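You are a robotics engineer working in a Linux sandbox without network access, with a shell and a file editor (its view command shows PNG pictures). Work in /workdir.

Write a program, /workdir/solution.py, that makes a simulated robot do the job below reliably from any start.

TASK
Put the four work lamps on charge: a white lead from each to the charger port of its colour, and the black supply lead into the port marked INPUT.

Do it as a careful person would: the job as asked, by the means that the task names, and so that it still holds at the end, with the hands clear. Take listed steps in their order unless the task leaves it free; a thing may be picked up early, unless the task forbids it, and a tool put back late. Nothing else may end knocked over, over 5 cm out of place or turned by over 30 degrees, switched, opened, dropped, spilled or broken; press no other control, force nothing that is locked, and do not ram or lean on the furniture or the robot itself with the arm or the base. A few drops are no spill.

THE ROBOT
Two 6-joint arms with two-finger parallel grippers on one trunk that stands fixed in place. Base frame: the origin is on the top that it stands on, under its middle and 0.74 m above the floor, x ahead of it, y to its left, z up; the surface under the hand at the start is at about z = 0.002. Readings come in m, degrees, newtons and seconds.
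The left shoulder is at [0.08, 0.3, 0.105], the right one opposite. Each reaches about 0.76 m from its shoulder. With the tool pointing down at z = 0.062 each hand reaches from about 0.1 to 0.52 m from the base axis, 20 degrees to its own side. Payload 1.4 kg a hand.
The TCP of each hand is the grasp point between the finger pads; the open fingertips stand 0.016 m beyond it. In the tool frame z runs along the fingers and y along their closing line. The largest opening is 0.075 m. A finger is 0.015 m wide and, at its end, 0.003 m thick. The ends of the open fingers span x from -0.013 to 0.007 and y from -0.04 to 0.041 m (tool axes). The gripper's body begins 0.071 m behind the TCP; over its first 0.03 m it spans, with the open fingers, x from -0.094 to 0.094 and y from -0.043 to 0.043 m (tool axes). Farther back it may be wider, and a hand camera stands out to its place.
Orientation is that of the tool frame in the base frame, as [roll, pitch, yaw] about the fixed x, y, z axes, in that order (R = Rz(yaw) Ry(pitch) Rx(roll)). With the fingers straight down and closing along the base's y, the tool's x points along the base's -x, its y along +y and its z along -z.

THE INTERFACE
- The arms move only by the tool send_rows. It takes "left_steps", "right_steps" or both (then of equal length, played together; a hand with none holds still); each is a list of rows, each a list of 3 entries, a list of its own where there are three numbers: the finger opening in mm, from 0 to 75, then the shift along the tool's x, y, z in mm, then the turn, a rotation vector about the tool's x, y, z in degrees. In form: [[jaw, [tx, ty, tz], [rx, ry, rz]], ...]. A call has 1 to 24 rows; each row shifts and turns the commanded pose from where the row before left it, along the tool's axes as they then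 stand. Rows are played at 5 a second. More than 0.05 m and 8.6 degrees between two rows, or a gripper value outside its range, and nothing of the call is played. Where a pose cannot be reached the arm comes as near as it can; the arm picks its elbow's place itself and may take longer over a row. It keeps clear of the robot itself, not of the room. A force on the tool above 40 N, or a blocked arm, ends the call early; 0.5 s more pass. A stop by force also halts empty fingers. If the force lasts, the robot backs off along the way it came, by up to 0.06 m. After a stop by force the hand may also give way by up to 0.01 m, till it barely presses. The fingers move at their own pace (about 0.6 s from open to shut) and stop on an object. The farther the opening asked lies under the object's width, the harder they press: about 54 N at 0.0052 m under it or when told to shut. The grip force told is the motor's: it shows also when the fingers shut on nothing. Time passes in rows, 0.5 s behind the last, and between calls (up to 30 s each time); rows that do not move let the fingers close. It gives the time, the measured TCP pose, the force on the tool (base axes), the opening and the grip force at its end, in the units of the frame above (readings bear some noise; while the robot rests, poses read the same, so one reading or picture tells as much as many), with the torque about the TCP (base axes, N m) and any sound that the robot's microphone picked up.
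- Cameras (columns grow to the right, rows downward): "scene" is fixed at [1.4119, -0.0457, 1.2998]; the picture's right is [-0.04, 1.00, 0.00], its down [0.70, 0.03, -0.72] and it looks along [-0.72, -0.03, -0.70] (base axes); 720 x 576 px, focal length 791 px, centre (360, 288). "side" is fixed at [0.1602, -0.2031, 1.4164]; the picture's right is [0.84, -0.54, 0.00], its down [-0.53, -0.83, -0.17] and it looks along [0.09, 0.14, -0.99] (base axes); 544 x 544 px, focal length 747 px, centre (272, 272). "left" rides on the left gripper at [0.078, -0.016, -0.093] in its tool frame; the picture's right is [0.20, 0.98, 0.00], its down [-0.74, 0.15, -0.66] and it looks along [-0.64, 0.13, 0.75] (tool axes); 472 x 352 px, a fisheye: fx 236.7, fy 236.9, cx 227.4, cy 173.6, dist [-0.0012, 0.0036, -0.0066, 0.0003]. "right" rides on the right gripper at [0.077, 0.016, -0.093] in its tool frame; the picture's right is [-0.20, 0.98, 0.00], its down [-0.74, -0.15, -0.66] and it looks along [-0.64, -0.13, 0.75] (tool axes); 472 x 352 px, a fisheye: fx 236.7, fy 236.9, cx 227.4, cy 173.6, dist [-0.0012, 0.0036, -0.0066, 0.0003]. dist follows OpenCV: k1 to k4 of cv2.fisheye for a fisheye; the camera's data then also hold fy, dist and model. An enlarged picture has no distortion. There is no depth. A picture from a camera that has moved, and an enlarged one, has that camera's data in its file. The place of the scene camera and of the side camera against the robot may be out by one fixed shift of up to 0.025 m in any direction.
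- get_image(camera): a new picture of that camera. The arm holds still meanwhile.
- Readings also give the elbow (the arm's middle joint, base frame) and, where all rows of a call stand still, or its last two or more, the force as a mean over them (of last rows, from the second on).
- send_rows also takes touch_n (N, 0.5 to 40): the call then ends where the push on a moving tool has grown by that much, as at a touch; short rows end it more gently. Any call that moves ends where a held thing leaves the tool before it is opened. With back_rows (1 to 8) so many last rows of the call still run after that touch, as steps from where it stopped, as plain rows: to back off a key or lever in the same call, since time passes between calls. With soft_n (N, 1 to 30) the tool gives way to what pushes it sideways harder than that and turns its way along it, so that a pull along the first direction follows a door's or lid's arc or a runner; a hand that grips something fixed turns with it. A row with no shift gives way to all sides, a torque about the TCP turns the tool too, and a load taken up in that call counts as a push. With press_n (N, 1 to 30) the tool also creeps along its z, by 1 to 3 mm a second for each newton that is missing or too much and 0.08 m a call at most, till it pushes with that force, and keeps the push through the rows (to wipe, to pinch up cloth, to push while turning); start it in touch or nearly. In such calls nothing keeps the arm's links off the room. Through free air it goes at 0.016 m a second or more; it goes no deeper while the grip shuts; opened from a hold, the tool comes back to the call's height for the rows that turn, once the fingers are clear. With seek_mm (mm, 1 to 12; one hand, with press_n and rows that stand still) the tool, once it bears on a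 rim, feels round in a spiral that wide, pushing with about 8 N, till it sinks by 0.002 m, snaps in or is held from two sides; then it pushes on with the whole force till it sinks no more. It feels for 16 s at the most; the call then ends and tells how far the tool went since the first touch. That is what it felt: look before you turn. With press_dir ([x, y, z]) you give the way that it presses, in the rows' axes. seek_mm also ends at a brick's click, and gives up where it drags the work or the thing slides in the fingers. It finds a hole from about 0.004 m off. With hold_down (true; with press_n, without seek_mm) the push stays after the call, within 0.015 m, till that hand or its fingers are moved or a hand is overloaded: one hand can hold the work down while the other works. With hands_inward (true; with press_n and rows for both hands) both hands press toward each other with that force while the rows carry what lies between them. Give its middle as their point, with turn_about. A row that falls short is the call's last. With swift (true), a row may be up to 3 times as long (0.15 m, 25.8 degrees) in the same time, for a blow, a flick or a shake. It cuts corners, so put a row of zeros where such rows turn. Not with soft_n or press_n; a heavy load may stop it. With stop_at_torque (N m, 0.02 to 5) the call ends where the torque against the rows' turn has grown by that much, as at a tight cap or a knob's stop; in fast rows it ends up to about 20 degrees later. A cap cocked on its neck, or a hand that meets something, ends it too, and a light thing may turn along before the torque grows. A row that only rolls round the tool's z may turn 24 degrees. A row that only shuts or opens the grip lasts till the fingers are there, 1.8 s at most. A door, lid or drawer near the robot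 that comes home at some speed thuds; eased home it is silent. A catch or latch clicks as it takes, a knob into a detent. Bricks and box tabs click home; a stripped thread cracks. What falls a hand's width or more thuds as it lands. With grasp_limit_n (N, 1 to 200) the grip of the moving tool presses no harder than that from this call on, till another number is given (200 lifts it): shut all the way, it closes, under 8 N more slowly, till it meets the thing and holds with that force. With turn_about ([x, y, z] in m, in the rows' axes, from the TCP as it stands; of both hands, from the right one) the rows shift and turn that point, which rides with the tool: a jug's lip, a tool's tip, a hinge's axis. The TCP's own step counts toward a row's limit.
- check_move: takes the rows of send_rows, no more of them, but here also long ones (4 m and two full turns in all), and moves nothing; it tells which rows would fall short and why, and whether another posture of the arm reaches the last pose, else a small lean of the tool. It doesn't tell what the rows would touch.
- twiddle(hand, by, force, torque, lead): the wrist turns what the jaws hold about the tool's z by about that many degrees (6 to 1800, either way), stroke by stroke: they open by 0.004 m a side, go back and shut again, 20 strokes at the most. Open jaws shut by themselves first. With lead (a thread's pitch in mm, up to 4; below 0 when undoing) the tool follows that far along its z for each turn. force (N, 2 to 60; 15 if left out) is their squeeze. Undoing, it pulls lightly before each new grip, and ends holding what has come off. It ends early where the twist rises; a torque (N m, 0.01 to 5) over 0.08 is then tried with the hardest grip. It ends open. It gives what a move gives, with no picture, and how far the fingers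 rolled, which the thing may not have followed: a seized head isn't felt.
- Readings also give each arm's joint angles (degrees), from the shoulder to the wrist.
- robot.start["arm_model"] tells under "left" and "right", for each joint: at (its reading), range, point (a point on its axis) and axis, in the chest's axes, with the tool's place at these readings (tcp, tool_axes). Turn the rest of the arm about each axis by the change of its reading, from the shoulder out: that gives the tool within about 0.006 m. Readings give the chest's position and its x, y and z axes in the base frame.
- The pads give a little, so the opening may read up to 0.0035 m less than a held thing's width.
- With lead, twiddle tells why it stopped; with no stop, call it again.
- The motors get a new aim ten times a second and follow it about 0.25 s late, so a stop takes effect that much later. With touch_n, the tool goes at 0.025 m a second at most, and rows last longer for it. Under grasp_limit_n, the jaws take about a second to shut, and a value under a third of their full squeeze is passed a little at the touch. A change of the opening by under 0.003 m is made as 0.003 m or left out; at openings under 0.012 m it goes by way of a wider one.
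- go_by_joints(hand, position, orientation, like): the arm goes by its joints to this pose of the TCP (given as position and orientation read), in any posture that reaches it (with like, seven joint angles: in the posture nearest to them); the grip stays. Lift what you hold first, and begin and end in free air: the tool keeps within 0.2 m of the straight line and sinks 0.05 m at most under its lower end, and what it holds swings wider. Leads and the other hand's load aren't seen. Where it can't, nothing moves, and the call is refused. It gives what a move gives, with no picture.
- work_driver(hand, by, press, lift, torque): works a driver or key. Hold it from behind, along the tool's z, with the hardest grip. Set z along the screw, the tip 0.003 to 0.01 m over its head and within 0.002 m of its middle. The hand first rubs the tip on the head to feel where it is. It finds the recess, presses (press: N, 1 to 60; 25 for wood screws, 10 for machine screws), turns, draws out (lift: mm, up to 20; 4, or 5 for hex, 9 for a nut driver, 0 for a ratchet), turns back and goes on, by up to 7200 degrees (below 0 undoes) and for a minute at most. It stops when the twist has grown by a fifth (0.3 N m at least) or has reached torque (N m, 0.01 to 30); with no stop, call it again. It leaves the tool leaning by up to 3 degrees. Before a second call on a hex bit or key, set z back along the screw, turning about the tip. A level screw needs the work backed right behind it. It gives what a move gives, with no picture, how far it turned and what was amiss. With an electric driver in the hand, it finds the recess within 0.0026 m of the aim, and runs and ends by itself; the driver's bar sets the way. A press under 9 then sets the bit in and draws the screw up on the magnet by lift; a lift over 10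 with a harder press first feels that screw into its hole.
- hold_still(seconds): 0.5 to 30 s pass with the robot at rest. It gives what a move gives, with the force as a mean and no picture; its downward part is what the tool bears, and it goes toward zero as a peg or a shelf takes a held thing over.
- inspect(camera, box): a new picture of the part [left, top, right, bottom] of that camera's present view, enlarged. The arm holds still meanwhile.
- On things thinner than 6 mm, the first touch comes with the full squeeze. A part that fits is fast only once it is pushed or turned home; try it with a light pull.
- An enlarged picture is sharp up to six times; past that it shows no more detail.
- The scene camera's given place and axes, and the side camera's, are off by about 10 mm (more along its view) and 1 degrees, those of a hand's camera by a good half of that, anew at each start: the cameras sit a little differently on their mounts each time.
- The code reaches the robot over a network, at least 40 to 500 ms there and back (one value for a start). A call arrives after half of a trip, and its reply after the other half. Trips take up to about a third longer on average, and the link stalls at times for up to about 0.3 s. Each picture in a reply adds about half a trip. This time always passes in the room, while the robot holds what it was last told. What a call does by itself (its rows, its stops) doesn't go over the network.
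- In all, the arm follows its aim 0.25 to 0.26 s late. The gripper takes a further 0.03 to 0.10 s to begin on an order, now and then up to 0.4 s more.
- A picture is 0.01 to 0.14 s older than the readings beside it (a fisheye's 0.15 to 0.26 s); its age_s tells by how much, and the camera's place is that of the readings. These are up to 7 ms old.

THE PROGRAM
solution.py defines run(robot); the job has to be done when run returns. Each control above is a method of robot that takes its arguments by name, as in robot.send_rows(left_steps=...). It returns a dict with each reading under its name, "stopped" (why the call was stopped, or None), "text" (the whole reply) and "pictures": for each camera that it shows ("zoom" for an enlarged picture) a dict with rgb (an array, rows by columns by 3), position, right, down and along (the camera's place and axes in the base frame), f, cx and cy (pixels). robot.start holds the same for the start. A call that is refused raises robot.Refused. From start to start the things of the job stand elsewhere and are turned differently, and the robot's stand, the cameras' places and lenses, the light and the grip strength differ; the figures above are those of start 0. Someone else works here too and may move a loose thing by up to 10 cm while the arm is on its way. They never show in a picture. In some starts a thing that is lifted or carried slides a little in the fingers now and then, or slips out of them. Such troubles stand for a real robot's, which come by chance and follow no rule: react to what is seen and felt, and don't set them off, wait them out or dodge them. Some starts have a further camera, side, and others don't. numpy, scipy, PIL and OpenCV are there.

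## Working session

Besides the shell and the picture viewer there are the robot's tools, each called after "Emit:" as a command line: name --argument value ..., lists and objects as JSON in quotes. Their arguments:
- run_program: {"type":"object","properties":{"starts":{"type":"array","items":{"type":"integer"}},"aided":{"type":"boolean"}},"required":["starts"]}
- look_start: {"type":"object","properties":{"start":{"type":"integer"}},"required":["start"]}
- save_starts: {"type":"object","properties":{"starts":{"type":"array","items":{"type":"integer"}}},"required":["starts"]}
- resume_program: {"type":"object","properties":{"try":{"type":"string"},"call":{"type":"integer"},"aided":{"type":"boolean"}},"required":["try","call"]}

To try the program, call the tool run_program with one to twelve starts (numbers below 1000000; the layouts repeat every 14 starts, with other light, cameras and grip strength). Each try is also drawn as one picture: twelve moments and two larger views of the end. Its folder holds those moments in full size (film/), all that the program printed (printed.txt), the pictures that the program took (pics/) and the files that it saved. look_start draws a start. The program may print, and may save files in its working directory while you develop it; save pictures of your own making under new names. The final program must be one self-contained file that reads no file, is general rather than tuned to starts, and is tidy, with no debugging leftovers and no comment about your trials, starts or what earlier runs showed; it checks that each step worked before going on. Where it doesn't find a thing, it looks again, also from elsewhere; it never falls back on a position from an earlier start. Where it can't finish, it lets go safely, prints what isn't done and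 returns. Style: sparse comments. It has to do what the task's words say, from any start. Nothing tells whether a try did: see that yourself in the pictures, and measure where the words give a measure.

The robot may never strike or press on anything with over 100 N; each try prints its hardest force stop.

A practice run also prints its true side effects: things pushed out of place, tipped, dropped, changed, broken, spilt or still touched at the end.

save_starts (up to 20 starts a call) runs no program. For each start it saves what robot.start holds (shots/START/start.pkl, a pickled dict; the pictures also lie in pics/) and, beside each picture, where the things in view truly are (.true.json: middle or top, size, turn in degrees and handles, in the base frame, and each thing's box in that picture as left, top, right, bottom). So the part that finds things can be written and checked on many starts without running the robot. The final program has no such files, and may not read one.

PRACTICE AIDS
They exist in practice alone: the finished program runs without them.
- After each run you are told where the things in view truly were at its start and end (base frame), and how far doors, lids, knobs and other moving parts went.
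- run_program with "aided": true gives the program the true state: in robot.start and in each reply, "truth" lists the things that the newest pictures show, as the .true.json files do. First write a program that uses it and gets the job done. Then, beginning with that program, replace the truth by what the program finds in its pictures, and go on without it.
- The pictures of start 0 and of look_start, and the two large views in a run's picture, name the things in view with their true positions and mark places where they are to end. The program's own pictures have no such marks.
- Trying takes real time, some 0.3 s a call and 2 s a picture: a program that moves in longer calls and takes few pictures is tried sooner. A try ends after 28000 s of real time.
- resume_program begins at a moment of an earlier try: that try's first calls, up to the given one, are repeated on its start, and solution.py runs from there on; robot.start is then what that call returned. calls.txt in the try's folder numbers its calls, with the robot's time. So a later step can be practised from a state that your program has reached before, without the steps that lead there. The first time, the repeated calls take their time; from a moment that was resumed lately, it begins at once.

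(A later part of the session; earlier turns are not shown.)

```bash
cd /workdir && ls && wc -l src/* && cat src/p0.py src/p1.py src/p2.py
```

```text
X2.pkl
__pycache__
build.py
cal.py
camcal.pkl
dev.py
dv.py
e1.py
e2.py
e3.py
e4.py
e5.py
e6.py
fing.pkl
fm.pkl
kin.py
mont.py
old
pics
runs
shots
solution.py
src
start0
t10.py
t11.py
t12.py
t13.py
t14.py
t15.py
t16.py
t17.py
t18.py
t19.py
t20.py
t21.py
t22.py
t23.py
t24.py
v
vw.py
   38 src/p0.py
   98 src/p1.py
  189 src/p2.py
   53 src/p3.py
  184 src/p4.py
  128 src/p5.py
  167 src/p7.py
  857 total
import os, pickle, sys, traceback, time  #D
KEPT = []; NOTE = ['']; CLOCK = [0.0, 0]; REPLAY = None; OUT = ['.']  #D
def log(*a, lv=1):  #D
    import numpy as np  #D
    with np.printoptions(precision=2, suppress=True, linewidth=250):  #D
        s = '%6.1f %3d ' % tuple(CLOCK) + ' '.join(('%.3g' % x if isinstance(x, float) else str(x)) for x in a)  #D
    with open(OUT[0] + '/log.txt', 'a') as f: f.write(('   .' if lv > 1 else '') + s + '\n')  #D
def keep(arm, view, pic, box):  #D
    os.makedirs(OUT[0] + '/k', exist_ok=True); n = CLOCK[1]; view.n = n  #D
    who = '/'.join(f.name for f in traceback.extract_stack()[-5:-2])  #D
    pickle.dump(dict(pose=view.pose, side=arm.side, mount=arm.mount, nominal=arm.nominal, read=arm.read, q=arm.q, gap=arm.gap, box=box, who=who, note=NOTE[0], t=arm.reply['t']), open(OUT[0] + '/k/%03d.pkl' % n, 'wb'))  #D
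    log('pic', n, arm.side, who, lv=2)  #D
def untape(path):  #D
    import cv2  #D
    name, given, reply = pickle.load(open(path, 'rb'))  #D
    for p in reply.get('pictures', {}).values(): p['rgb'] = cv2.imdecode(p['rgb'], -1)  #D
    return name, given, reply  #D
class Tape:  #D
    def __init__(self, robot):  #D
        self._robot = robot; self.Refused = robot.Refused; os.makedirs(OUT[0] + '/tape', exist_ok=True); CLOCK[:] = 0.0, -1  #D
        self.start = self._call('start', {})  #D
    def _call(self, name, given):  #D
        import cv2  #D
        CLOCK[1] += 1; n = CLOCK[1]; path = OUT[0] + '/tape/%03d.pkl' % n  #D
        if REPLAY and n <= REPLAY[1]:  #D
            src = '/workdir/runs/%s/tape/%03d.pkl' % (REPLAY[0], n); was, _, reply = untape(src)  #D
            if was != name: raise SystemExit('tape differs at %d: %s, not %s' % (n, was, name))  #D
            if not os.path.lexists(path): os.symlink(os.path.realpath(src), path)  #D
        else:  #D
            try: reply = self._robot.start if name == 'start' else getattr(self._robot, name)(**given)  #D
            except self.Refused as e: reply = dict(refused=str(e)); log('REFUSED', name, e)  #D
            pics = {k: dict(p, rgb=cv2.imencode('.png', p['rgb'])[1]) for k, p in reply.get('pictures', {}).items()}  #D
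            pickle.dump((name, given, dict(reply, pictures=pics)), open(path, 'wb'))  #D
        if 'refused' in reply: raise self.Refused(reply['refused'])  #D
        CLOCK[0] = reply.get('t', CLOCK[0])  #D
        return reply  #D
    def __getattr__(self, name):  #D
        return lambda **given: self._call(name, given)  #D
"""Plugs the four work lamps and the supply lead into the charger."""
import functools
import itertools

import cv2
import numpy as np
from scipy import ndimage
from scipy.spatial.transform import Rotation

MM = 1e-3
TABLE_Z, TOP_Z = 2 * MM, 54 * MM
DOWN = np.diag([-1.0, 1.0, -1.0])
EX, EY, EZ = np.eye(3)


# ---------------------------------------------------------------- geometry

def rotv(v):
    return cv2.Rodrigues(np.asarray(v, float))[0]


def logr(R):
    return Rotation.from_matrix(R).as_rotvec()


def yawed(angle):
    return rotv(EZ * angle)


def frame(R=np.eye(3), p=(0, 0, 0)):
    M = np.eye(4)
    M[:3, :3], M[:3, 3] = R, p
    return M


def shift(x=0.0, y=0.0, z=0.0):
    return frame(p=(x, y, z))


def inv(M):
    return frame(M[:3, :3].T, -M[:3, :3].T @ M[:3, 3])


def apply(M, P):
    return np.asarray(P, float) @ M[:3, :3].T + M[:3, 3]


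def nudge(M, x):
    """M turned by x[:3] and shifted by x[3:] in its own axes."""
    return M @ frame(rotv(x[:3]), x[3:])


def offset(A, B):
    D = inv(A) @ B
    return np.r_[logr(D[:3, :3]), D[:3, 3]]


def heading(M):
    return np.arctan2(M[1, 0], M[0, 0])


def level(M, z):
    return frame(yawed(heading(M)), (M[0, 3], M[1, 3], z))


def unit(v):
    v = np.asarray(v, float)
    return v / (np.linalg.norm(v, axis=-1, keepdims=True) + 1e-12)


def dist(a, b):
    return np.linalg.norm(np.asarray(a) - np.asarray(b), axis=-1)


def wrap(a):
    return (a + np.pi) % (2 * np.pi) - np.pi


def line(a, b, n):
    """n samples of a straight edge given in mm: rows of point and direction."""
    a, b = np.array(a, float) * MM, np.array(b, float) * MM
    s = (np.arange(n)[:, None] + 0.5) / n
    return np.hstack([a + s * (b - a), np.tile(unit(b - a), (n, 1))])


def within(polygon, points, margin=0.0):
    """Whether points lie in a convex polygon, as cv2.convexHull orders it."""
    inside = True
    for corner, side in zip(polygon, unit(np.roll(polygon, -1, 0) - polygon)):
        inside = inside & (side[0] * (points[..., 1] - corner[1]) - side[1] * (points[..., 0] - corner[0]) > -margin)
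    return inside


def patch(M, x, y, z=0.0):
    """Corners of a rectangle of a frame, given by its ranges in mm."""
    return apply(M, np.array([(a, b, z) for a in x for b in y]) * MM)


# ---------------------------------------------------------------- pictures

def told_pose(pic):
    axes = np.array([pic["right"], pic["down"], pic["along"]], float).T
    return frame(Rotation.from_matrix(axes).as_matrix(), pic["position"])


class Lens:
    """Chooses boxes in a fisheye picture; an enlargement shows the square round a box's undistorted corners."""

    def __init__(self, pic):
        rows, cols = np.shape(pic["rgb"])[:2]
        u, half, top, tall = np.meshgrid(np.arange(40, cols - 39, 6), np.arange(30, cols // 2, 5),
                                         np.arange(0, rows // 2, 6), (0.25, 0.6, 1.0))
        boxes = np.stack([u - half, top, u + half, top + 2 * half * tall], -1).reshape(-1, 4).astype(int)
        d = (boxes[:, [[0, 1], [2, 1], [0, 3], [2, 3]]] - (pic["cx"], pic["cy"])) / pic["f"]
        angle = np.linalg.norm(d, axis=-1, keepdims=True) + 1e-9
        valid = (angle.max((1, 2)) < 1.04) & (boxes[:, 0] >= 0) & (boxes[:, 2] <= cols) & (boxes[:, 3] <= rows)
        flat = (d / angle * np.tan(angle))[valid]
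        self.boxes, self.middle = boxes[valid], (flat.max(1) + flat.min(1)) / 2
        self.half = (flat.max(1) - flat.min(1)).max(1) / 2

    def box(self, P):
        flat = P[:, :2] / np.maximum(P[:, 2:], 0.3 * np.linalg.norm(P, axis=1, keepdims=True))
        beyond = np.abs(flat - self.middle[:, None]).max(-1) - 0.97 * self.half[:, None]
        return self.boxes[np.argmin(self.half + 12 * np.clip(beyond, 0, None).mean(1))].tolist()


class View:
    """An enlarged picture; pose is the camera's place in the base frame."""

    def __init__(self, pic, pose):
        self.rgb = np.asarray(pic["rgb"])[..., :3].astype(np.float32)
        self.f = float(pic["f"])
        self.c = np.array([pic["cx"], pic["cy"]], float) - 0.5
        self.pose = pose
        self.size = np.array(self.rgb.shape[1::-1])
        self.smooth = cv2.GaussianBlur(self.rgb, (0, 0), 0.8)
        self.covers = []

    def slopes(self):
        """Colour gradients with soft shading taken out, in percent of the brightness."""
        broad = cv2.GaussianBlur(self.rgb, (0, 0), 3.5)
        fine = (self.smooth - 0.7 * broad).astype(np.float32)
        return [np.gradient(fine, axis=k) * 100 / (broad.mean(2, keepdims=True) + 30) for k in (1, 0)]

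    def project(self, P):
        return self.c + self.f * P[..., :2] / np.maximum(P[..., 2:], 1e-3)

    def inside(self, uv, margin=2):
        return ((uv >= margin) & (uv <= self.size - 1 - margin)).all(-1)

    def sees(self, P):
        """Whether points in the camera's frame are in the picture and clear of the fingers."""
        seen = self.inside(self.project(P)) & (P[..., 2] > 0.01)
        for cover in self.covers:
            seen &= ~within(cover, P[..., :2] / np.maximum(P[..., 2:], 1e-3), 0.003)
        return seen

    def sample(self, uv, img=None):
        img = self.smooth if img is None else img
        m = uv.reshape(-1, uv.shape[-2], 2).astype(np.float32)
        out = cv2.remap(img, m, None, cv2.INTER_LINEAR, borderMode=cv2.BORDER_REPLICATE)
        return out.reshape(uv.shape[:-1] + img.shape[2:])

    def trace(self, M, edges):
        """Pixels and picture normals of edge samples whose frame lies at M in the camera's."""
        uv = self.project(apply(M, edges[:, :3]))
        t = unit(self.project(apply(M, edges[:, :3] + 1e-4 * edges[:, 3:6])) - uv)
        return uv, t[:, ::-1] * [1, -1]

    def search(self, uv, normal, reach, strength):
        """Finds the best step along each normal; strength scores the colour gradients."""
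        s = np.arange(-reach - 1.0, reach + 1.1, 0.5)
        along = normal[:, ::-1] * [-1, 1]
        pts = uv[:, None] + s[:, None] * normal[:, None]
        prof = sum(self.sample(pts + k * along[:, None]) for k in (-2, -1, 0, 1, 2)) / 5
        score = strength(prof[:, 2:] - prof[:, :-2]) * 100 / (prof.mean((1, 2))[:, None] + 30)
        s = s[1:-1]
        peak = (score[:, 1:-1] >= score[:, :-2]) & (score[:, 1:-1] > score[:, 2:])
        merit = np.sqrt(np.clip(score[:, 1:-1], 0, None)) * peak / (1 + (s[1:-1] / reach) ** 2)
        k, i = merit.argmax(1) + 1, np.arange(len(uv))
        a, b, c = score[i, k - 1], score[i, k], score[i, k + 1]
        d = s[k] + 0.25 * (a - c) / np.minimum(a - 2 * b + c, -1e-6)
        found = uv + np.clip(d, -reach, reach)[:, None] * normal
        return found, np.where(self.inside(found, 3) & (merit.max(1) > 0), b, 0.0)


def fit_edges(M, parts, reaches, prior, bleed=0.5):
    """Fits a pose in the camera's frame to edges; gives the pose and each sample's error in pixels.

    parts(M) lists (view, edges, strength). Blur shifts edges, so each part may swell by about bleed pixels."""
    steps = np.eye(6) * 1e-6
    for reach in reaches:
        hits = []
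        for view, edges, strength in parts(M):
            edges = edges[view.sees(apply(M, edges[:, :3]))]
            if len(edges):
                uv, normal = view.trace(M, edges)
                hits.append((view, edges[:, :3], normal, *view.search(uv, normal, reach, strength)))
        if not hits:
            return M, np.full(1, np.inf)
        trust = np.clip(np.concatenate([hit[4] for hit in hits]) / 3 - 0.3, 0, 1)
        member = np.repeat(np.eye(len(hits)), [len(hit[1]) for hit in hits], 0)
        scale, swell = max(0.5, reach / 5), np.zeros(len(hits))

        def errors(M):
            pixels = [((view.project(apply(M, P)) - found) * normal).sum(1) for view, P, normal, found, _ in hits]
            return np.concatenate([np.concatenate(pixels) + member @ swell, prior(M), swell / bleed])

        for _ in range(4):
            r = errors(M)
            J = np.array([(errors(nudge(M, step)) - r) * 1e6 for step in steps]).T
            pad = np.zeros((len(r) - len(trust) - len(hits), len(hits)))
            J = np.hstack([J, np.vstack([member, pad, np.eye(len(hits)) / bleed])])
            w = np.ones(len(r))
            w[:len(trust)] = trust / (scale ** 2 + r[:len(trust)] ** 2)
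            x = -np.linalg.solve(J.T @ (J * w[:, None]), J.T @ (r * w))
            M, swell = nudge(M, x[:6]), swell + x[6:]
    return M, np.where(trust > 0.2, np.abs(errors(M)[:len(trust)]), np.inf)


def vote(view, M, edges, moves):
    """Of many small moves of a pose, the one that lays the edges best on sharp steps, and its score."""
    edges = edges[view.sees(apply(M, edges[:, :3]))]
    if not len(edges):
        return M, 0.0
    P, normal = edges[:, :3], view.trace(M, edges)[1]
    uv = view.project(apply(M, P + moves[:, None, 3:] + np.cross(moves[:, None, :3], P)))
    gradient = sum(view.sample(uv, slope) * normal[:, k, None] for k, slope in enumerate(view.slopes))
    score = np.sqrt(np.minimum(differs(gradient), 12)).mean(1)
    return nudge(M, moves[score.argmax()]), float(score.max())


def brighter(gradient):
    return gradient.mean(-1)


def differs(gradient):
    grey = gradient.mean(-1)
    return np.sqrt(grey ** 2 + 2 * ((gradient - grey[..., None]) ** 2).sum(-1))


class Map:
    """A picture laid onto a level plane; rows run along x, columns along y."""

    def __init__(self, view, x, y, z, cell):
        grid = np.meshgrid(np.arange(x[0], x[1], cell), np.arange(y[0], y[1], cell), indexing="ij")
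        self.points, self.cell = np.stack([*grid, np.full_like(grid[0], z)], -1), cell
        P = apply(inv(view.pose), self.points)
        self.rgb, self.seen = view.sample(view.project(P), view.rgb), view.sees(P)

    def sweep(self, layers, angles, score, apart):
        """Best places and headings by score(box); box gives a layer's mean over a patch (mm) and its share seen."""
        rows, cols = self.seen.shape
        size = int(np.hypot(rows, cols)) + 2
        seen = self.seen.astype(np.float32)
        best, facing = np.full((rows, cols), -np.inf, np.float32), np.zeros((rows, cols))
        for angle in angles:
            A = cv2.getRotationMatrix2D(((cols - 1) / 2, (rows - 1) / 2), -np.degrees(angle), 1)
            A[:, 2] += (size - cols) / 2, (size - rows) / 2
            turned = [cv2.warpAffine(layer * seen, A, (size, size)) for layer in [*layers, seen]]
            memory = {}

            def mean(k, shape):
                if (k, shape) not in memory:
                    memory[k, shape] = cv2.blur(turned[k], shape, borderType=cv2.BORDER_CONSTANT)
                return memory[k, shape]

            def box(k, x, y, length, width):
                shape = tuple(2 * int(v * MM / self.cell / 2) + 1 for v in (width, length))
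                B = A + [[0, 0, y * MM / self.cell], [0, 0, x * MM / self.cell]]
                total, share = (cv2.warpAffine(mean(i, shape), B, (cols, rows), flags=cv2.WARP_INVERSE_MAP | 1)
                                for i in (k, len(layers)))
                return total / np.maximum(share, 1e-3), share

            value = score(box)
            facing[value > best] = angle
            best = np.maximum(best, value)
        peaks = np.argwhere((best == ndimage.maximum_filter(best, 2 * int(apart / self.cell) + 1)) & (best > 0))
        found = [(float(best[i, j]), frame(yawed(facing[i, j]), self.points[i, j])) for i, j in peaks]
        return sorted(found, key=lambda f: -f[0])


def around(p, radius):
    return (p[0] - radius, p[0] + radius), (p[1] - radius, p[1] + radius)
```

```bash
cd /workdir && cat src/p3.py src/p4.py src/p5.py
```

```text
# ---------------------------------------------------------------- fingers

TIP_Z = 16 * MM
FINGER_EDGES = [((5.85, 3.5, 11.94), (5.75, 7.34, -9.75), 16), ((5.73, 8.39, -13.43), (5.6, 15.54, -30.38), 20),
                ((5.67, 1.06, 15.8), (5.67, 1.74, 15.8), 2), ((-35.83, 1.21, -17.68), (-12.57, -0.25, 6.66), 16)]


def finger_edges(gap):
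    """Outline of both fingers in the tool frame; the inner edges show only when well open."""
    out = []
    for side in (-1, 1):
        for a, b, n in FINGER_EDGES[:4 if gap > 0.04 else 3]:
            a, b = (np.array([x, side * (gap / MM / 2 + y), z]) for x, y, z in (a, b))
            out.append(line(a, b, n) * [1, 1, 1, side, side, side])
    return np.vstack(out)


def finger_covers(mount, gap):
    """What the fingers hide, as polygons on the camera's unit plane."""
    pieces = [[(6, 0, 16), (6, 3, 16), (-4, 0, 16), (6, 8, -12), (6, 0, -12), (-30, 0, -12)],
              [(6, 8, -11), (6, 0, -11), (-30, 0, -11), (6, 32, -68), (6, 0, -68), (-80, 0, -68), (-80, 32, -68)]]
    covers = []
    for side, piece in itertools.product((-1, 1), pieces):
        P = apply(inv(mount), (np.array(piece) * MM + EY * gap / 2) * [1, side, 1])
        covers.append(cv2.convexHull((P[:, :2] / P[:, 2:]).astype(np.float32))[:, 0])
    return covers


def find_mount(shots, nominal):
    """The camera's pose in the tool frame, from pictures of the fingers at known openings."""
    models = [(view, finger_edges(gap), brighter) for view, gap in shots]
    shades = [cv2.GaussianBlur(np.log(view.rgb.mean(2) + 10), (0, 0), 2.5) for view, _ in shots]
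    span = np.arange(-120, 121, 3.0)
    grid = np.stack(np.meshgrid(span, span), -1).reshape(-1, 1, 2)
    start, tries = inv(nominal), []
    for depth in np.arange(-24, 25, 6) * MM:
        M, score = shift(z=depth) @ start, 0
        for (view, edges, _), shade in zip(models, shades):
            uv, n = view.trace(M, edges)
            step = view.sample(uv + 6 * n + grid, shade) - view.sample(uv - 6 * n + grid, shade)
            score = score + np.clip(step, -0.4, 0.4).sum(1)
        move = grid[score.argmax(), 0] / view.f * apply(M, (0, 0, 0.005))[2]
        tries.append((score.max(), shift(*move) @ M))

    def prior(M):
        return offset(nominal, inv(M)) / [0.012, 0.012, 0.012, 0.008, 0.008, 0.012]

    fits = [fit_edges(M, lambda M: models, (16, 12, 8, 5, 3, 3), prior)
            for _, M in sorted(tries, key=lambda t: -t[0])[:3]]
    M, error = max(fits, key=lambda fit: (fit[1] < 0.7).sum())
    return inv(M), (error < 0.7).sum() / max(np.isfinite(error).sum(), 0.5 * len(error))


# ---------------------------------------------------------------- plugs
# A plug's frame lies in the middle of its shoulder, x out of the tip, z up.

def ring(x, r, n=24):
    a = np.arange(n) * 2 * np.pi / n
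    return np.c_[np.full(n, x), r * np.cos(a), r * np.sin(a)]


def slab(x, w, h):
    return np.array([(x, a * w, b * h) for a in (-1, 1) for b in (-1, 1)], float)


def rounded_box(x0, x1, w, h, r):
    turns = [unit(d) for d in itertools.product((0, 0.5, 1), repeat=3) if max(d) == 1]
    return np.array([(x, a * (w - r), b * (h - r)) + r * d * (s, a, b) for x, s in ((x0 + r, -1), (x1 - r, 1))
                     for a in (-1, 1) for b in (-1, 1) for d in turns])


def arc(x, r, a0, a1, n):
    a = np.radians(np.linspace(a0, a1, n))
    return np.c_[np.full(n, x * MM), r * MM * np.sin(a), r * MM * np.cos(a), np.zeros(n), np.cos(a), -np.sin(a)]


class Shape:
    def __init__(self, width, height, reach, body, tip, creases):
        self.width, self.height, self.reach = width * MM, height * MM, reach * MM
        self.body, self.tip, self.creases = np.vstack(body) * MM, np.vstack(tip) * MM, np.vstack(creases)


FLAT = Shape(16, 9.4, 9, [rounded_box(-28, 0, 8, 4.7, 2.1)], [slab(0, 6, 2.25), slab(6.95, 6, 2.25), slab(9, 5.4, 0.9)],
             [line((0, -5.5, 2.25), (0, 5.5, 2.25), 12), *(line((9, -5, z), (9, 5, z), 12) for z in (-0.9, 0.9)),
              *(line((0.5, y, 2.25), (6.7, y, 2.25), 8) for y in (-6, 6)),
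              *(line((7, 6 * side, 2.25), (9, 5.4 * side, 0.9), 3) for side in (-1, 1))])
ROUND = Shape(10.3, 10.3, 9.05, [ring(-27.7, 4.3), ring(-25.85, 5.16), ring(-0.64, 5.16), ring(0, 4.56)],
              [ring(0, 2.73), ring(7.42, 2.73), ring(9.05, 1.62)],
              [arc(0, 2.73, -65, 65, 9), arc(9.05, 1.62, -70, 70, 7), arc(0, 4.56, -70, 70, 11),
               arc(-0.64, 5.16, -70, 70, 11)])
SHAPES = {"flat": FLAT, "round": ROUND, "black": ROUND}


def outline(view, M, points, spacing):
    """Edge samples round a convex part's silhouette, normals outward, and the silhouette itself."""
    uv = view.project(apply(M, points)).astype(np.float32)
    hull = cv2.convexHull(uv, returnPoints=False)[:, 0]
    a, b = points[hull], points[np.roll(hull, -1)]
    run = np.r_[0, np.cumsum(dist(uv[hull], uv[np.roll(hull, -1)]))]
    s = np.arange(spacing / 2, run[-1], spacing)
    k = np.searchsorted(run, s) - 1
    t = ((s - run[k]) / (run[k + 1] - run[k]))[:, None]
    return np.hstack([a[k] + t * (b[k] - a[k]), unit(b[k] - a[k])]), uv[hull]


def plug_parts(view, M, kind, back=-1.0):
    """The plug's visible edges ahead of x = back."""
    shape = SHAPES[kind]
    px = view.f / M[2, 3] * MM
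    body, body_hull = outline(view, M, shape.body, max(2.0, 0.8 * px))
    tip, tip_hull = outline(view, M, shape.tip, max(2.0, 0.8 * px))
    body = body[(body[:, 0] > back) & ((body[:, 0] > -26 * MM) | (np.abs(body[:, 1]) > 3.5 * MM))]
    body = body[~within(tip_hull, view.project(apply(M, body[:, :3])), 0.3 * px)]
    tip = tip[tip[:, 0] > 0.6 * MM]
    if inv(M)[0, 3] > 0.02 and px > 4:
        tip = shape.creases if kind == "flat" else np.vstack([tip, shape.creases])
    else:
        tip = tip[~within(body_hull, view.project(apply(M, tip[:, :3])))]
    return [(view, body, differs), (view, tip, differs)]


def lying(view, guess, loose=1.0):
    """A prior for a plug on the table."""
    return lambda M: offset(guess, view.pose @ M) / [0.02, 0.02 * loose, 0.3, 0.005, 0.005, 0.002 * loose]


def spread(*limits_and_counts):
    axes = [np.linspace(-limit, limit, n) for limit, n in limits_and_counts]
    return [g.ravel() for g in np.meshgrid(*axes)]


def all_edges(parts):
    return np.vstack([edges for _, edges, _ in parts])


def fit_plug(view, guess, kind, loose=1.0):
    """The pose of a lying plug near the guess and the share of its outline that was found."""
    M = inv(view.pose) @ guess
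    px = view.f / np.linalg.norm(M[:3, 3]) * MM
    n = 2 * int(np.clip(1.6 * px, 3, 7)) + 1
    along, front, rear = spread((4 * MM, n + 2), (3 * MM, n), (3 * MM, n))
    moves = np.c_[0 * along, 0 * along, (front - rear) / 0.028, along, front, 0 * along]
    M = vote(view, M, all_edges(plug_parts(view, M, kind)), moves)[0]
    reaches = np.clip(np.round(np.array([0.9, 0.7, 0.5]) * px), 2, 8)
    M, error = fit_edges(M, lambda M: plug_parts(view, M, kind), reaches, lying(view, guess, loose), 0.3)
    return view.pose @ M, (error < max(0.5, 0.25 * px)).sum() / max(len(error), 30)


def likeness(view, plug, kind):
    """How far the patches round a fitted plug look as they should: body and tail stand out, the rest is table."""
    shape, M = SHAPES[kind], inv(view.pose) @ plug
    x, y = np.meshgrid(np.arange(-48.0, 25), np.arange(-16.0, 17))
    P = apply(M, np.stack([x, y, 0 * x], -1) * MM)
    uv, seen, px = view.project(P), view.sees(P), view.f / np.linalg.norm(M[:3, 3]) * MM
    tone = np.log(view.sample(uv).mean(-1) + 12) * (-1 if kind == "black" else 1)
    hull, tip = (outline(view, M, points, 9.0)[1] for points in (shape.body, shape.tip))
    out = ~within(hull, uv, 1.2 * px) & ~within(tip, uv, 1.5 * px) & seen
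    body = within(hull, uv, -1.2 * px) & ~within(tip, uv, px) & seen
    flank = out & (x > -28) & (x < 0) & within(hull, uv, 5 * px)
    if body.sum() < 100 or flank.sum() < 60:
        return -1.0
    ground, lit = np.percentile(tone[flank], 30), np.median(tone[body])
    if lit - ground < 0.1:
        return -1.0
    on = np.clip((tone - ground) / (lit - ground) * 2 - 0.5, 0, 1)

    def share(patch, otherwise):
        return on[patch].mean() if patch.sum() > 8 else otherwise

    corners = min(share(out & (x < -31) & (x > -44) & (side * y >= 4) & (side * y <= 7), 0.3) for side in (-1, 1))
    tail = share(out & (x < -29) & (x > -38) & (np.abs(y) <= 1), 0.5)
    ahead = share(out & (x > 9) & (np.abs(y) <= 4), 0.3)
    beside = share(out & (x > 1) & (x < 9) & (np.abs(y) <= shape.width / MM / 2 + 1), 0.3)
    return share(body, 0) + 0.6 * tail - share(flank, 1) - 0.6 * (corners + ahead) - 0.3 * beside - 0.6


def find_plugs(view, x, y, kinds=("flat", "round", "black")):
    """Plugs lying in this part of the table, as (merit, kind, pose), best first."""
    top = Map(view, x, y, 8 * MM, 1.25 * MM)
    grey = np.log(top.rgb.mean(2) + 12)
    vivid = (top.rgb.max(2) - top.rgb.min(2)) / (top.rgb.max(2) + 20)
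    found = []
    for kind in kinds:
        half, sign = SHAPES[kind].width / MM / 2, -1 if kind == "black" else 1

        def score(box):
            quarters = [box(0, dx, dy * (half - 2.3), 10, 3) for dx in (-7, 7) for dy in (-1, 1)]
            inner = np.min([value for value, _ in quarters], 0)
            sides = np.sort([box(0, dx, dy * (half + 5), 10, 3)[0] for dx in (-7, 7) for dy in (-1, 1)], 0)[2]
            ends = np.max([np.minimum(box(0, dx, -5.5, 5, 3)[0], box(0, dx, 5.5, 5, 3)[0]) for dx in (-23, 23)], 0)
            clear = (np.min([share for _, share in quarters], 0) > 0.9) & (box(1, 0, 0, 24, 6)[0] < 0.33)
            return np.where(clear, inner - np.maximum(sides, ends) - 0.06, 0).astype(np.float32)

        for _, middle in top.sweep([sign * grey, vivid], np.radians(np.arange(0, 180, 9)), score, 0.01)[:10]:
            middle[2, 3] = TABLE_Z + SHAPES[kind].height / 2
            for turn in (0, np.pi):
                guess = middle @ frame(yawed(turn)) @ shift(14 * MM)
                if likeness(view, guess, kind) > -0.6:
                    M, share = fit_plug(view, guess, kind)
                    found.append((share + likeness(view, M, kind), kind, M))
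    kept = []
    for item in sorted(found, key=lambda f: -f[0]):
        if item[0] > 0.5 and all(dist(middle_of(item[2]), middle_of(other[2])) > 0.011 for other in kept):
            kept.append(item)
    return kept


def middle_of(plug):
    return apply(plug, (-14 * MM, 0, 0))


HELD = frame(np.diag([1.0, -1.0, -1.0]))
GRIP_BACK = 17 * MM


def usual_hold(kind):
    """Where a plug sits in the tool frame when it was pinched with the fingertips on the table."""
    return shift(GRIP_BACK, 0, TIP_Z - SHAPES[kind].height / 2) @ HELD


def fit_held(view, mount, kind, guess, play):
    """The pose of a held plug in the tool frame, and the share of its edges that was found."""
    eye = inv(mount)

    def parts(M):
        return plug_parts(view, M, kind, max(-12 * MM, 11 * MM - (mount @ M)[0, 3]))

    def prior(M):
        return offset(guess, mount @ M) / [0.01, 0.04, 0.012, 0.006, 0.0003, play]

    along, down, pitch = spread((9 * MM, 91), (4 * MM, 5), (0.16, 5))
    M = eye @ guess
    M = vote(view, M, all_edges(parts(M)), np.c_[0 * along, pitch, 0 * along, along, 0 * along, down])[0]
    M, error = fit_edges(M, parts, (8, 5, 3, 3), prior, 0.3)
    return mount @ M, (error < 1.2).mean()


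# ---------------------------------------------------------------- lamps and charger
# Their frames lie on top, x toward the side with the ports.


LABELS = (-64, -32, 32, 64)
HUES = {"red": 0, "yellow": 48, "green": 130, "blue": 222}
LAMP_PORT = frame(yawed(np.pi), (35 * MM, 0, -26.1 * MM))
CHARGER_PORT = frame(yawed(np.pi), (13.4 * MM, 0, -26 * MM))


def rectangle(x, y, length, width, n, cut=2.5):
    a, b = length / 2, width / 2
    ends = [((a, cut - b), (a, b - cut)), ((a - cut, b), (cut - a, b)),
            ((-a, b - cut), (-a, cut - b)), ((cut - a, -b), (a - cut, -b))]
    return np.vstack([line((x + q[0], y + q[1], 0), (x + p[0], y + p[1], 0), n) for p, q in ends])


def dot(x, y, r):
    a = np.arange(8) * np.pi / 4
    return np.c_[(x + r * np.cos(a)) * MM, (y + r * np.sin(a)) * MM, 0 * a, np.sin(a), -np.cos(a), 0 * a]


PANEL = rectangle(0, 0, 50.3, 70.3, 24)
LEDS = np.vstack([dot((i - 1.5) * 11.333, (j - 2.5) * 10.625, 1.6) for i in range(4) for j in range(6)])
LABEL_EDGES = [rectangle(0, y, 19.8, 28, 16).reshape(2, 2, 16, 6)[:, k].reshape(-1, 6) for y in LABELS for k in (0, 1)]


def leaves_white(gradient):
    return -gradient.min(-1)


def enters_white(gradient):
    return gradient.max(-1)


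def leaves_yellow(gradient):
    return gradient[..., 2] - gradient[..., :2].mean(-1)


def colour_at(view, M, points):
    """The name of the colour that a view shows at these points (mm) of a frame, or None."""
    P = apply(inv(view.pose) @ M, np.array(points) * MM)
    P = P[view.sees(P)]
    if len(P) < len(points) / 3:
        return None
    hsv = cv2.cvtColor(view.sample(view.project(P)[None]) / 255, cv2.COLOR_RGB2HSV)[0]
    votes = {name: hsv[np.abs(wrap(np.radians(hsv[:, 0] - hue))) < (0.42 if hue < 60 else 0.75), 1]
             for name, hue in HUES.items()}
    name = max(votes, key=lambda n: votes[n].sum())
    return name if (votes[name] > 0.25).sum() > 0.4 * len(P) else None


def upright(view, guess):
    """A loose prior that keeps a fitted top about level and at its height."""
    return lambda M: offset(guess, view.pose @ M) / [0.06, 0.06, 1, 0.1, 0.1, 0.008]


def reach_px(view, M, length):
    ends = view.project(apply(M, np.array([[0, 0, 0], [0, length, 0]])))
    return float(np.clip(np.round(dist(*ends)), 3, 25))


def fit_lamp(view, guess):
    M = inv(view.pose) @ guess
    wide, prior = reach_px(view, M, 6 * MM), upright(view, guess)
    panel = [(view, PANEL, leaves_white)]
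    M, error = fit_edges(M, lambda M: panel, (wide, wide, wide // 2 + 1, 3), prior)
    if wide >= 9:
        M, error = fit_edges(M, lambda M: panel + [(view, LEDS, leaves_yellow)], (3, 2, 2), prior)
    good = (error < 1).sum() > 0.6 * len(error) and len(error) > (130 if wide >= 9 else 60)
    return view.pose @ M if good else None


def find_lamps(view, x, y):
    """Lamps whose light panel shows in this part of the table, as (colour, pose)."""
    top = Map(view, x, y, TOP_Z, 1.5 * MM)

    def score(box):
        inner, share = box(0, 0, 0, 46, 66)
        value, sides = np.where(share > 0.55, 3.0, 0), 0
        for dx, dy, length, width in ((29, 0, 5, 60), (-29, 0, 5, 60), (0, 39, 40, 5), (0, -39, 40, 5)):
            rim, seen = box(0, dx, dy, length, width)
            value, sides = np.minimum(value, np.where(seen > 0.25, inner - rim, 3)), sides + (seen > 0.25)
        return np.where(sides >= 3, value + 0.2 * sides - 1.2, 0).astype(np.float32)

    found = []
    rim = rectangle(0, 0, 60, 79, 8, 6)[:, :3] / MM
    for _, guess in top.sweep([np.log(top.rgb.min(2) + 25)], np.radians(np.arange(-48, 49, 4)), score, 0.04)[:6]:
        M = fit_lamp(view, guess)
        colour = None if M is None else colour_at(view, M, rim)
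        if colour and abs(M[2, 3] - TOP_Z) < 0.025 and M[2, 2] > 0.97:
            found.append((colour, M))
    return found


def label_colours(view, M):
    return [colour_at(view, M, [(x, y + dy, 0) for x in (-5, 0, 5) for dy in (-8, 0, 8)]) for y in LABELS]


def find_charger(view, x, y, colours=None):
    """The charger's pose by its row of labels. Once their colours are known, two of them are enough."""
    top = Map(view, x, y, TOP_Z, 1.5 * MM)
    vivid = (top.rgb.max(2) - top.rgb.min(2)) / (top.rgb.max(2) + 20)

    def score(box):
        value, count = 0, 0
        for y in LABELS:
            label, share = box(0, 0, y, 16, 24)
            ground = np.maximum(box(0, -14, y, 6, 24)[0], box(0, 0, y - 18 * np.sign(y) * (1 if abs(y) < 40 else -1), 16, 5)[0])
            value, count = value + (share > 0.5) * (np.minimum(label - ground, 0.6) - 0.2), count + (share > 0.5)
        return np.where(count >= (2 if colours else 4), value, 0).astype(np.float32)

    for _, guess in top.sweep([vivid], np.radians(np.arange(-16, 17, 2)), score, 0.02)[:4]:
        M = inv(view.pose) @ guess
        wide = reach_px(view, M, 3.5 * MM)
        M, error = fit_edges(M, lambda M: [(view, edges, enters_white) for edges in LABEL_EDGES],
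                             (wide, wide, wide // 2 + 1, 3, 2), upright(view, guess), 1.0)
        seen = label_colours(view, view.pose @ M)
        if colours:
            same = [a == b for a, b in zip(seen, colours) if a]
            right = len(same) >= 2 and all(same)
        else:
            right = len(set(seen) - {None}) == 4
        if right and (error < 1).sum() > max(90, 0.6 * len(error)):
            return view.pose @ M, seen
    return None, None
```

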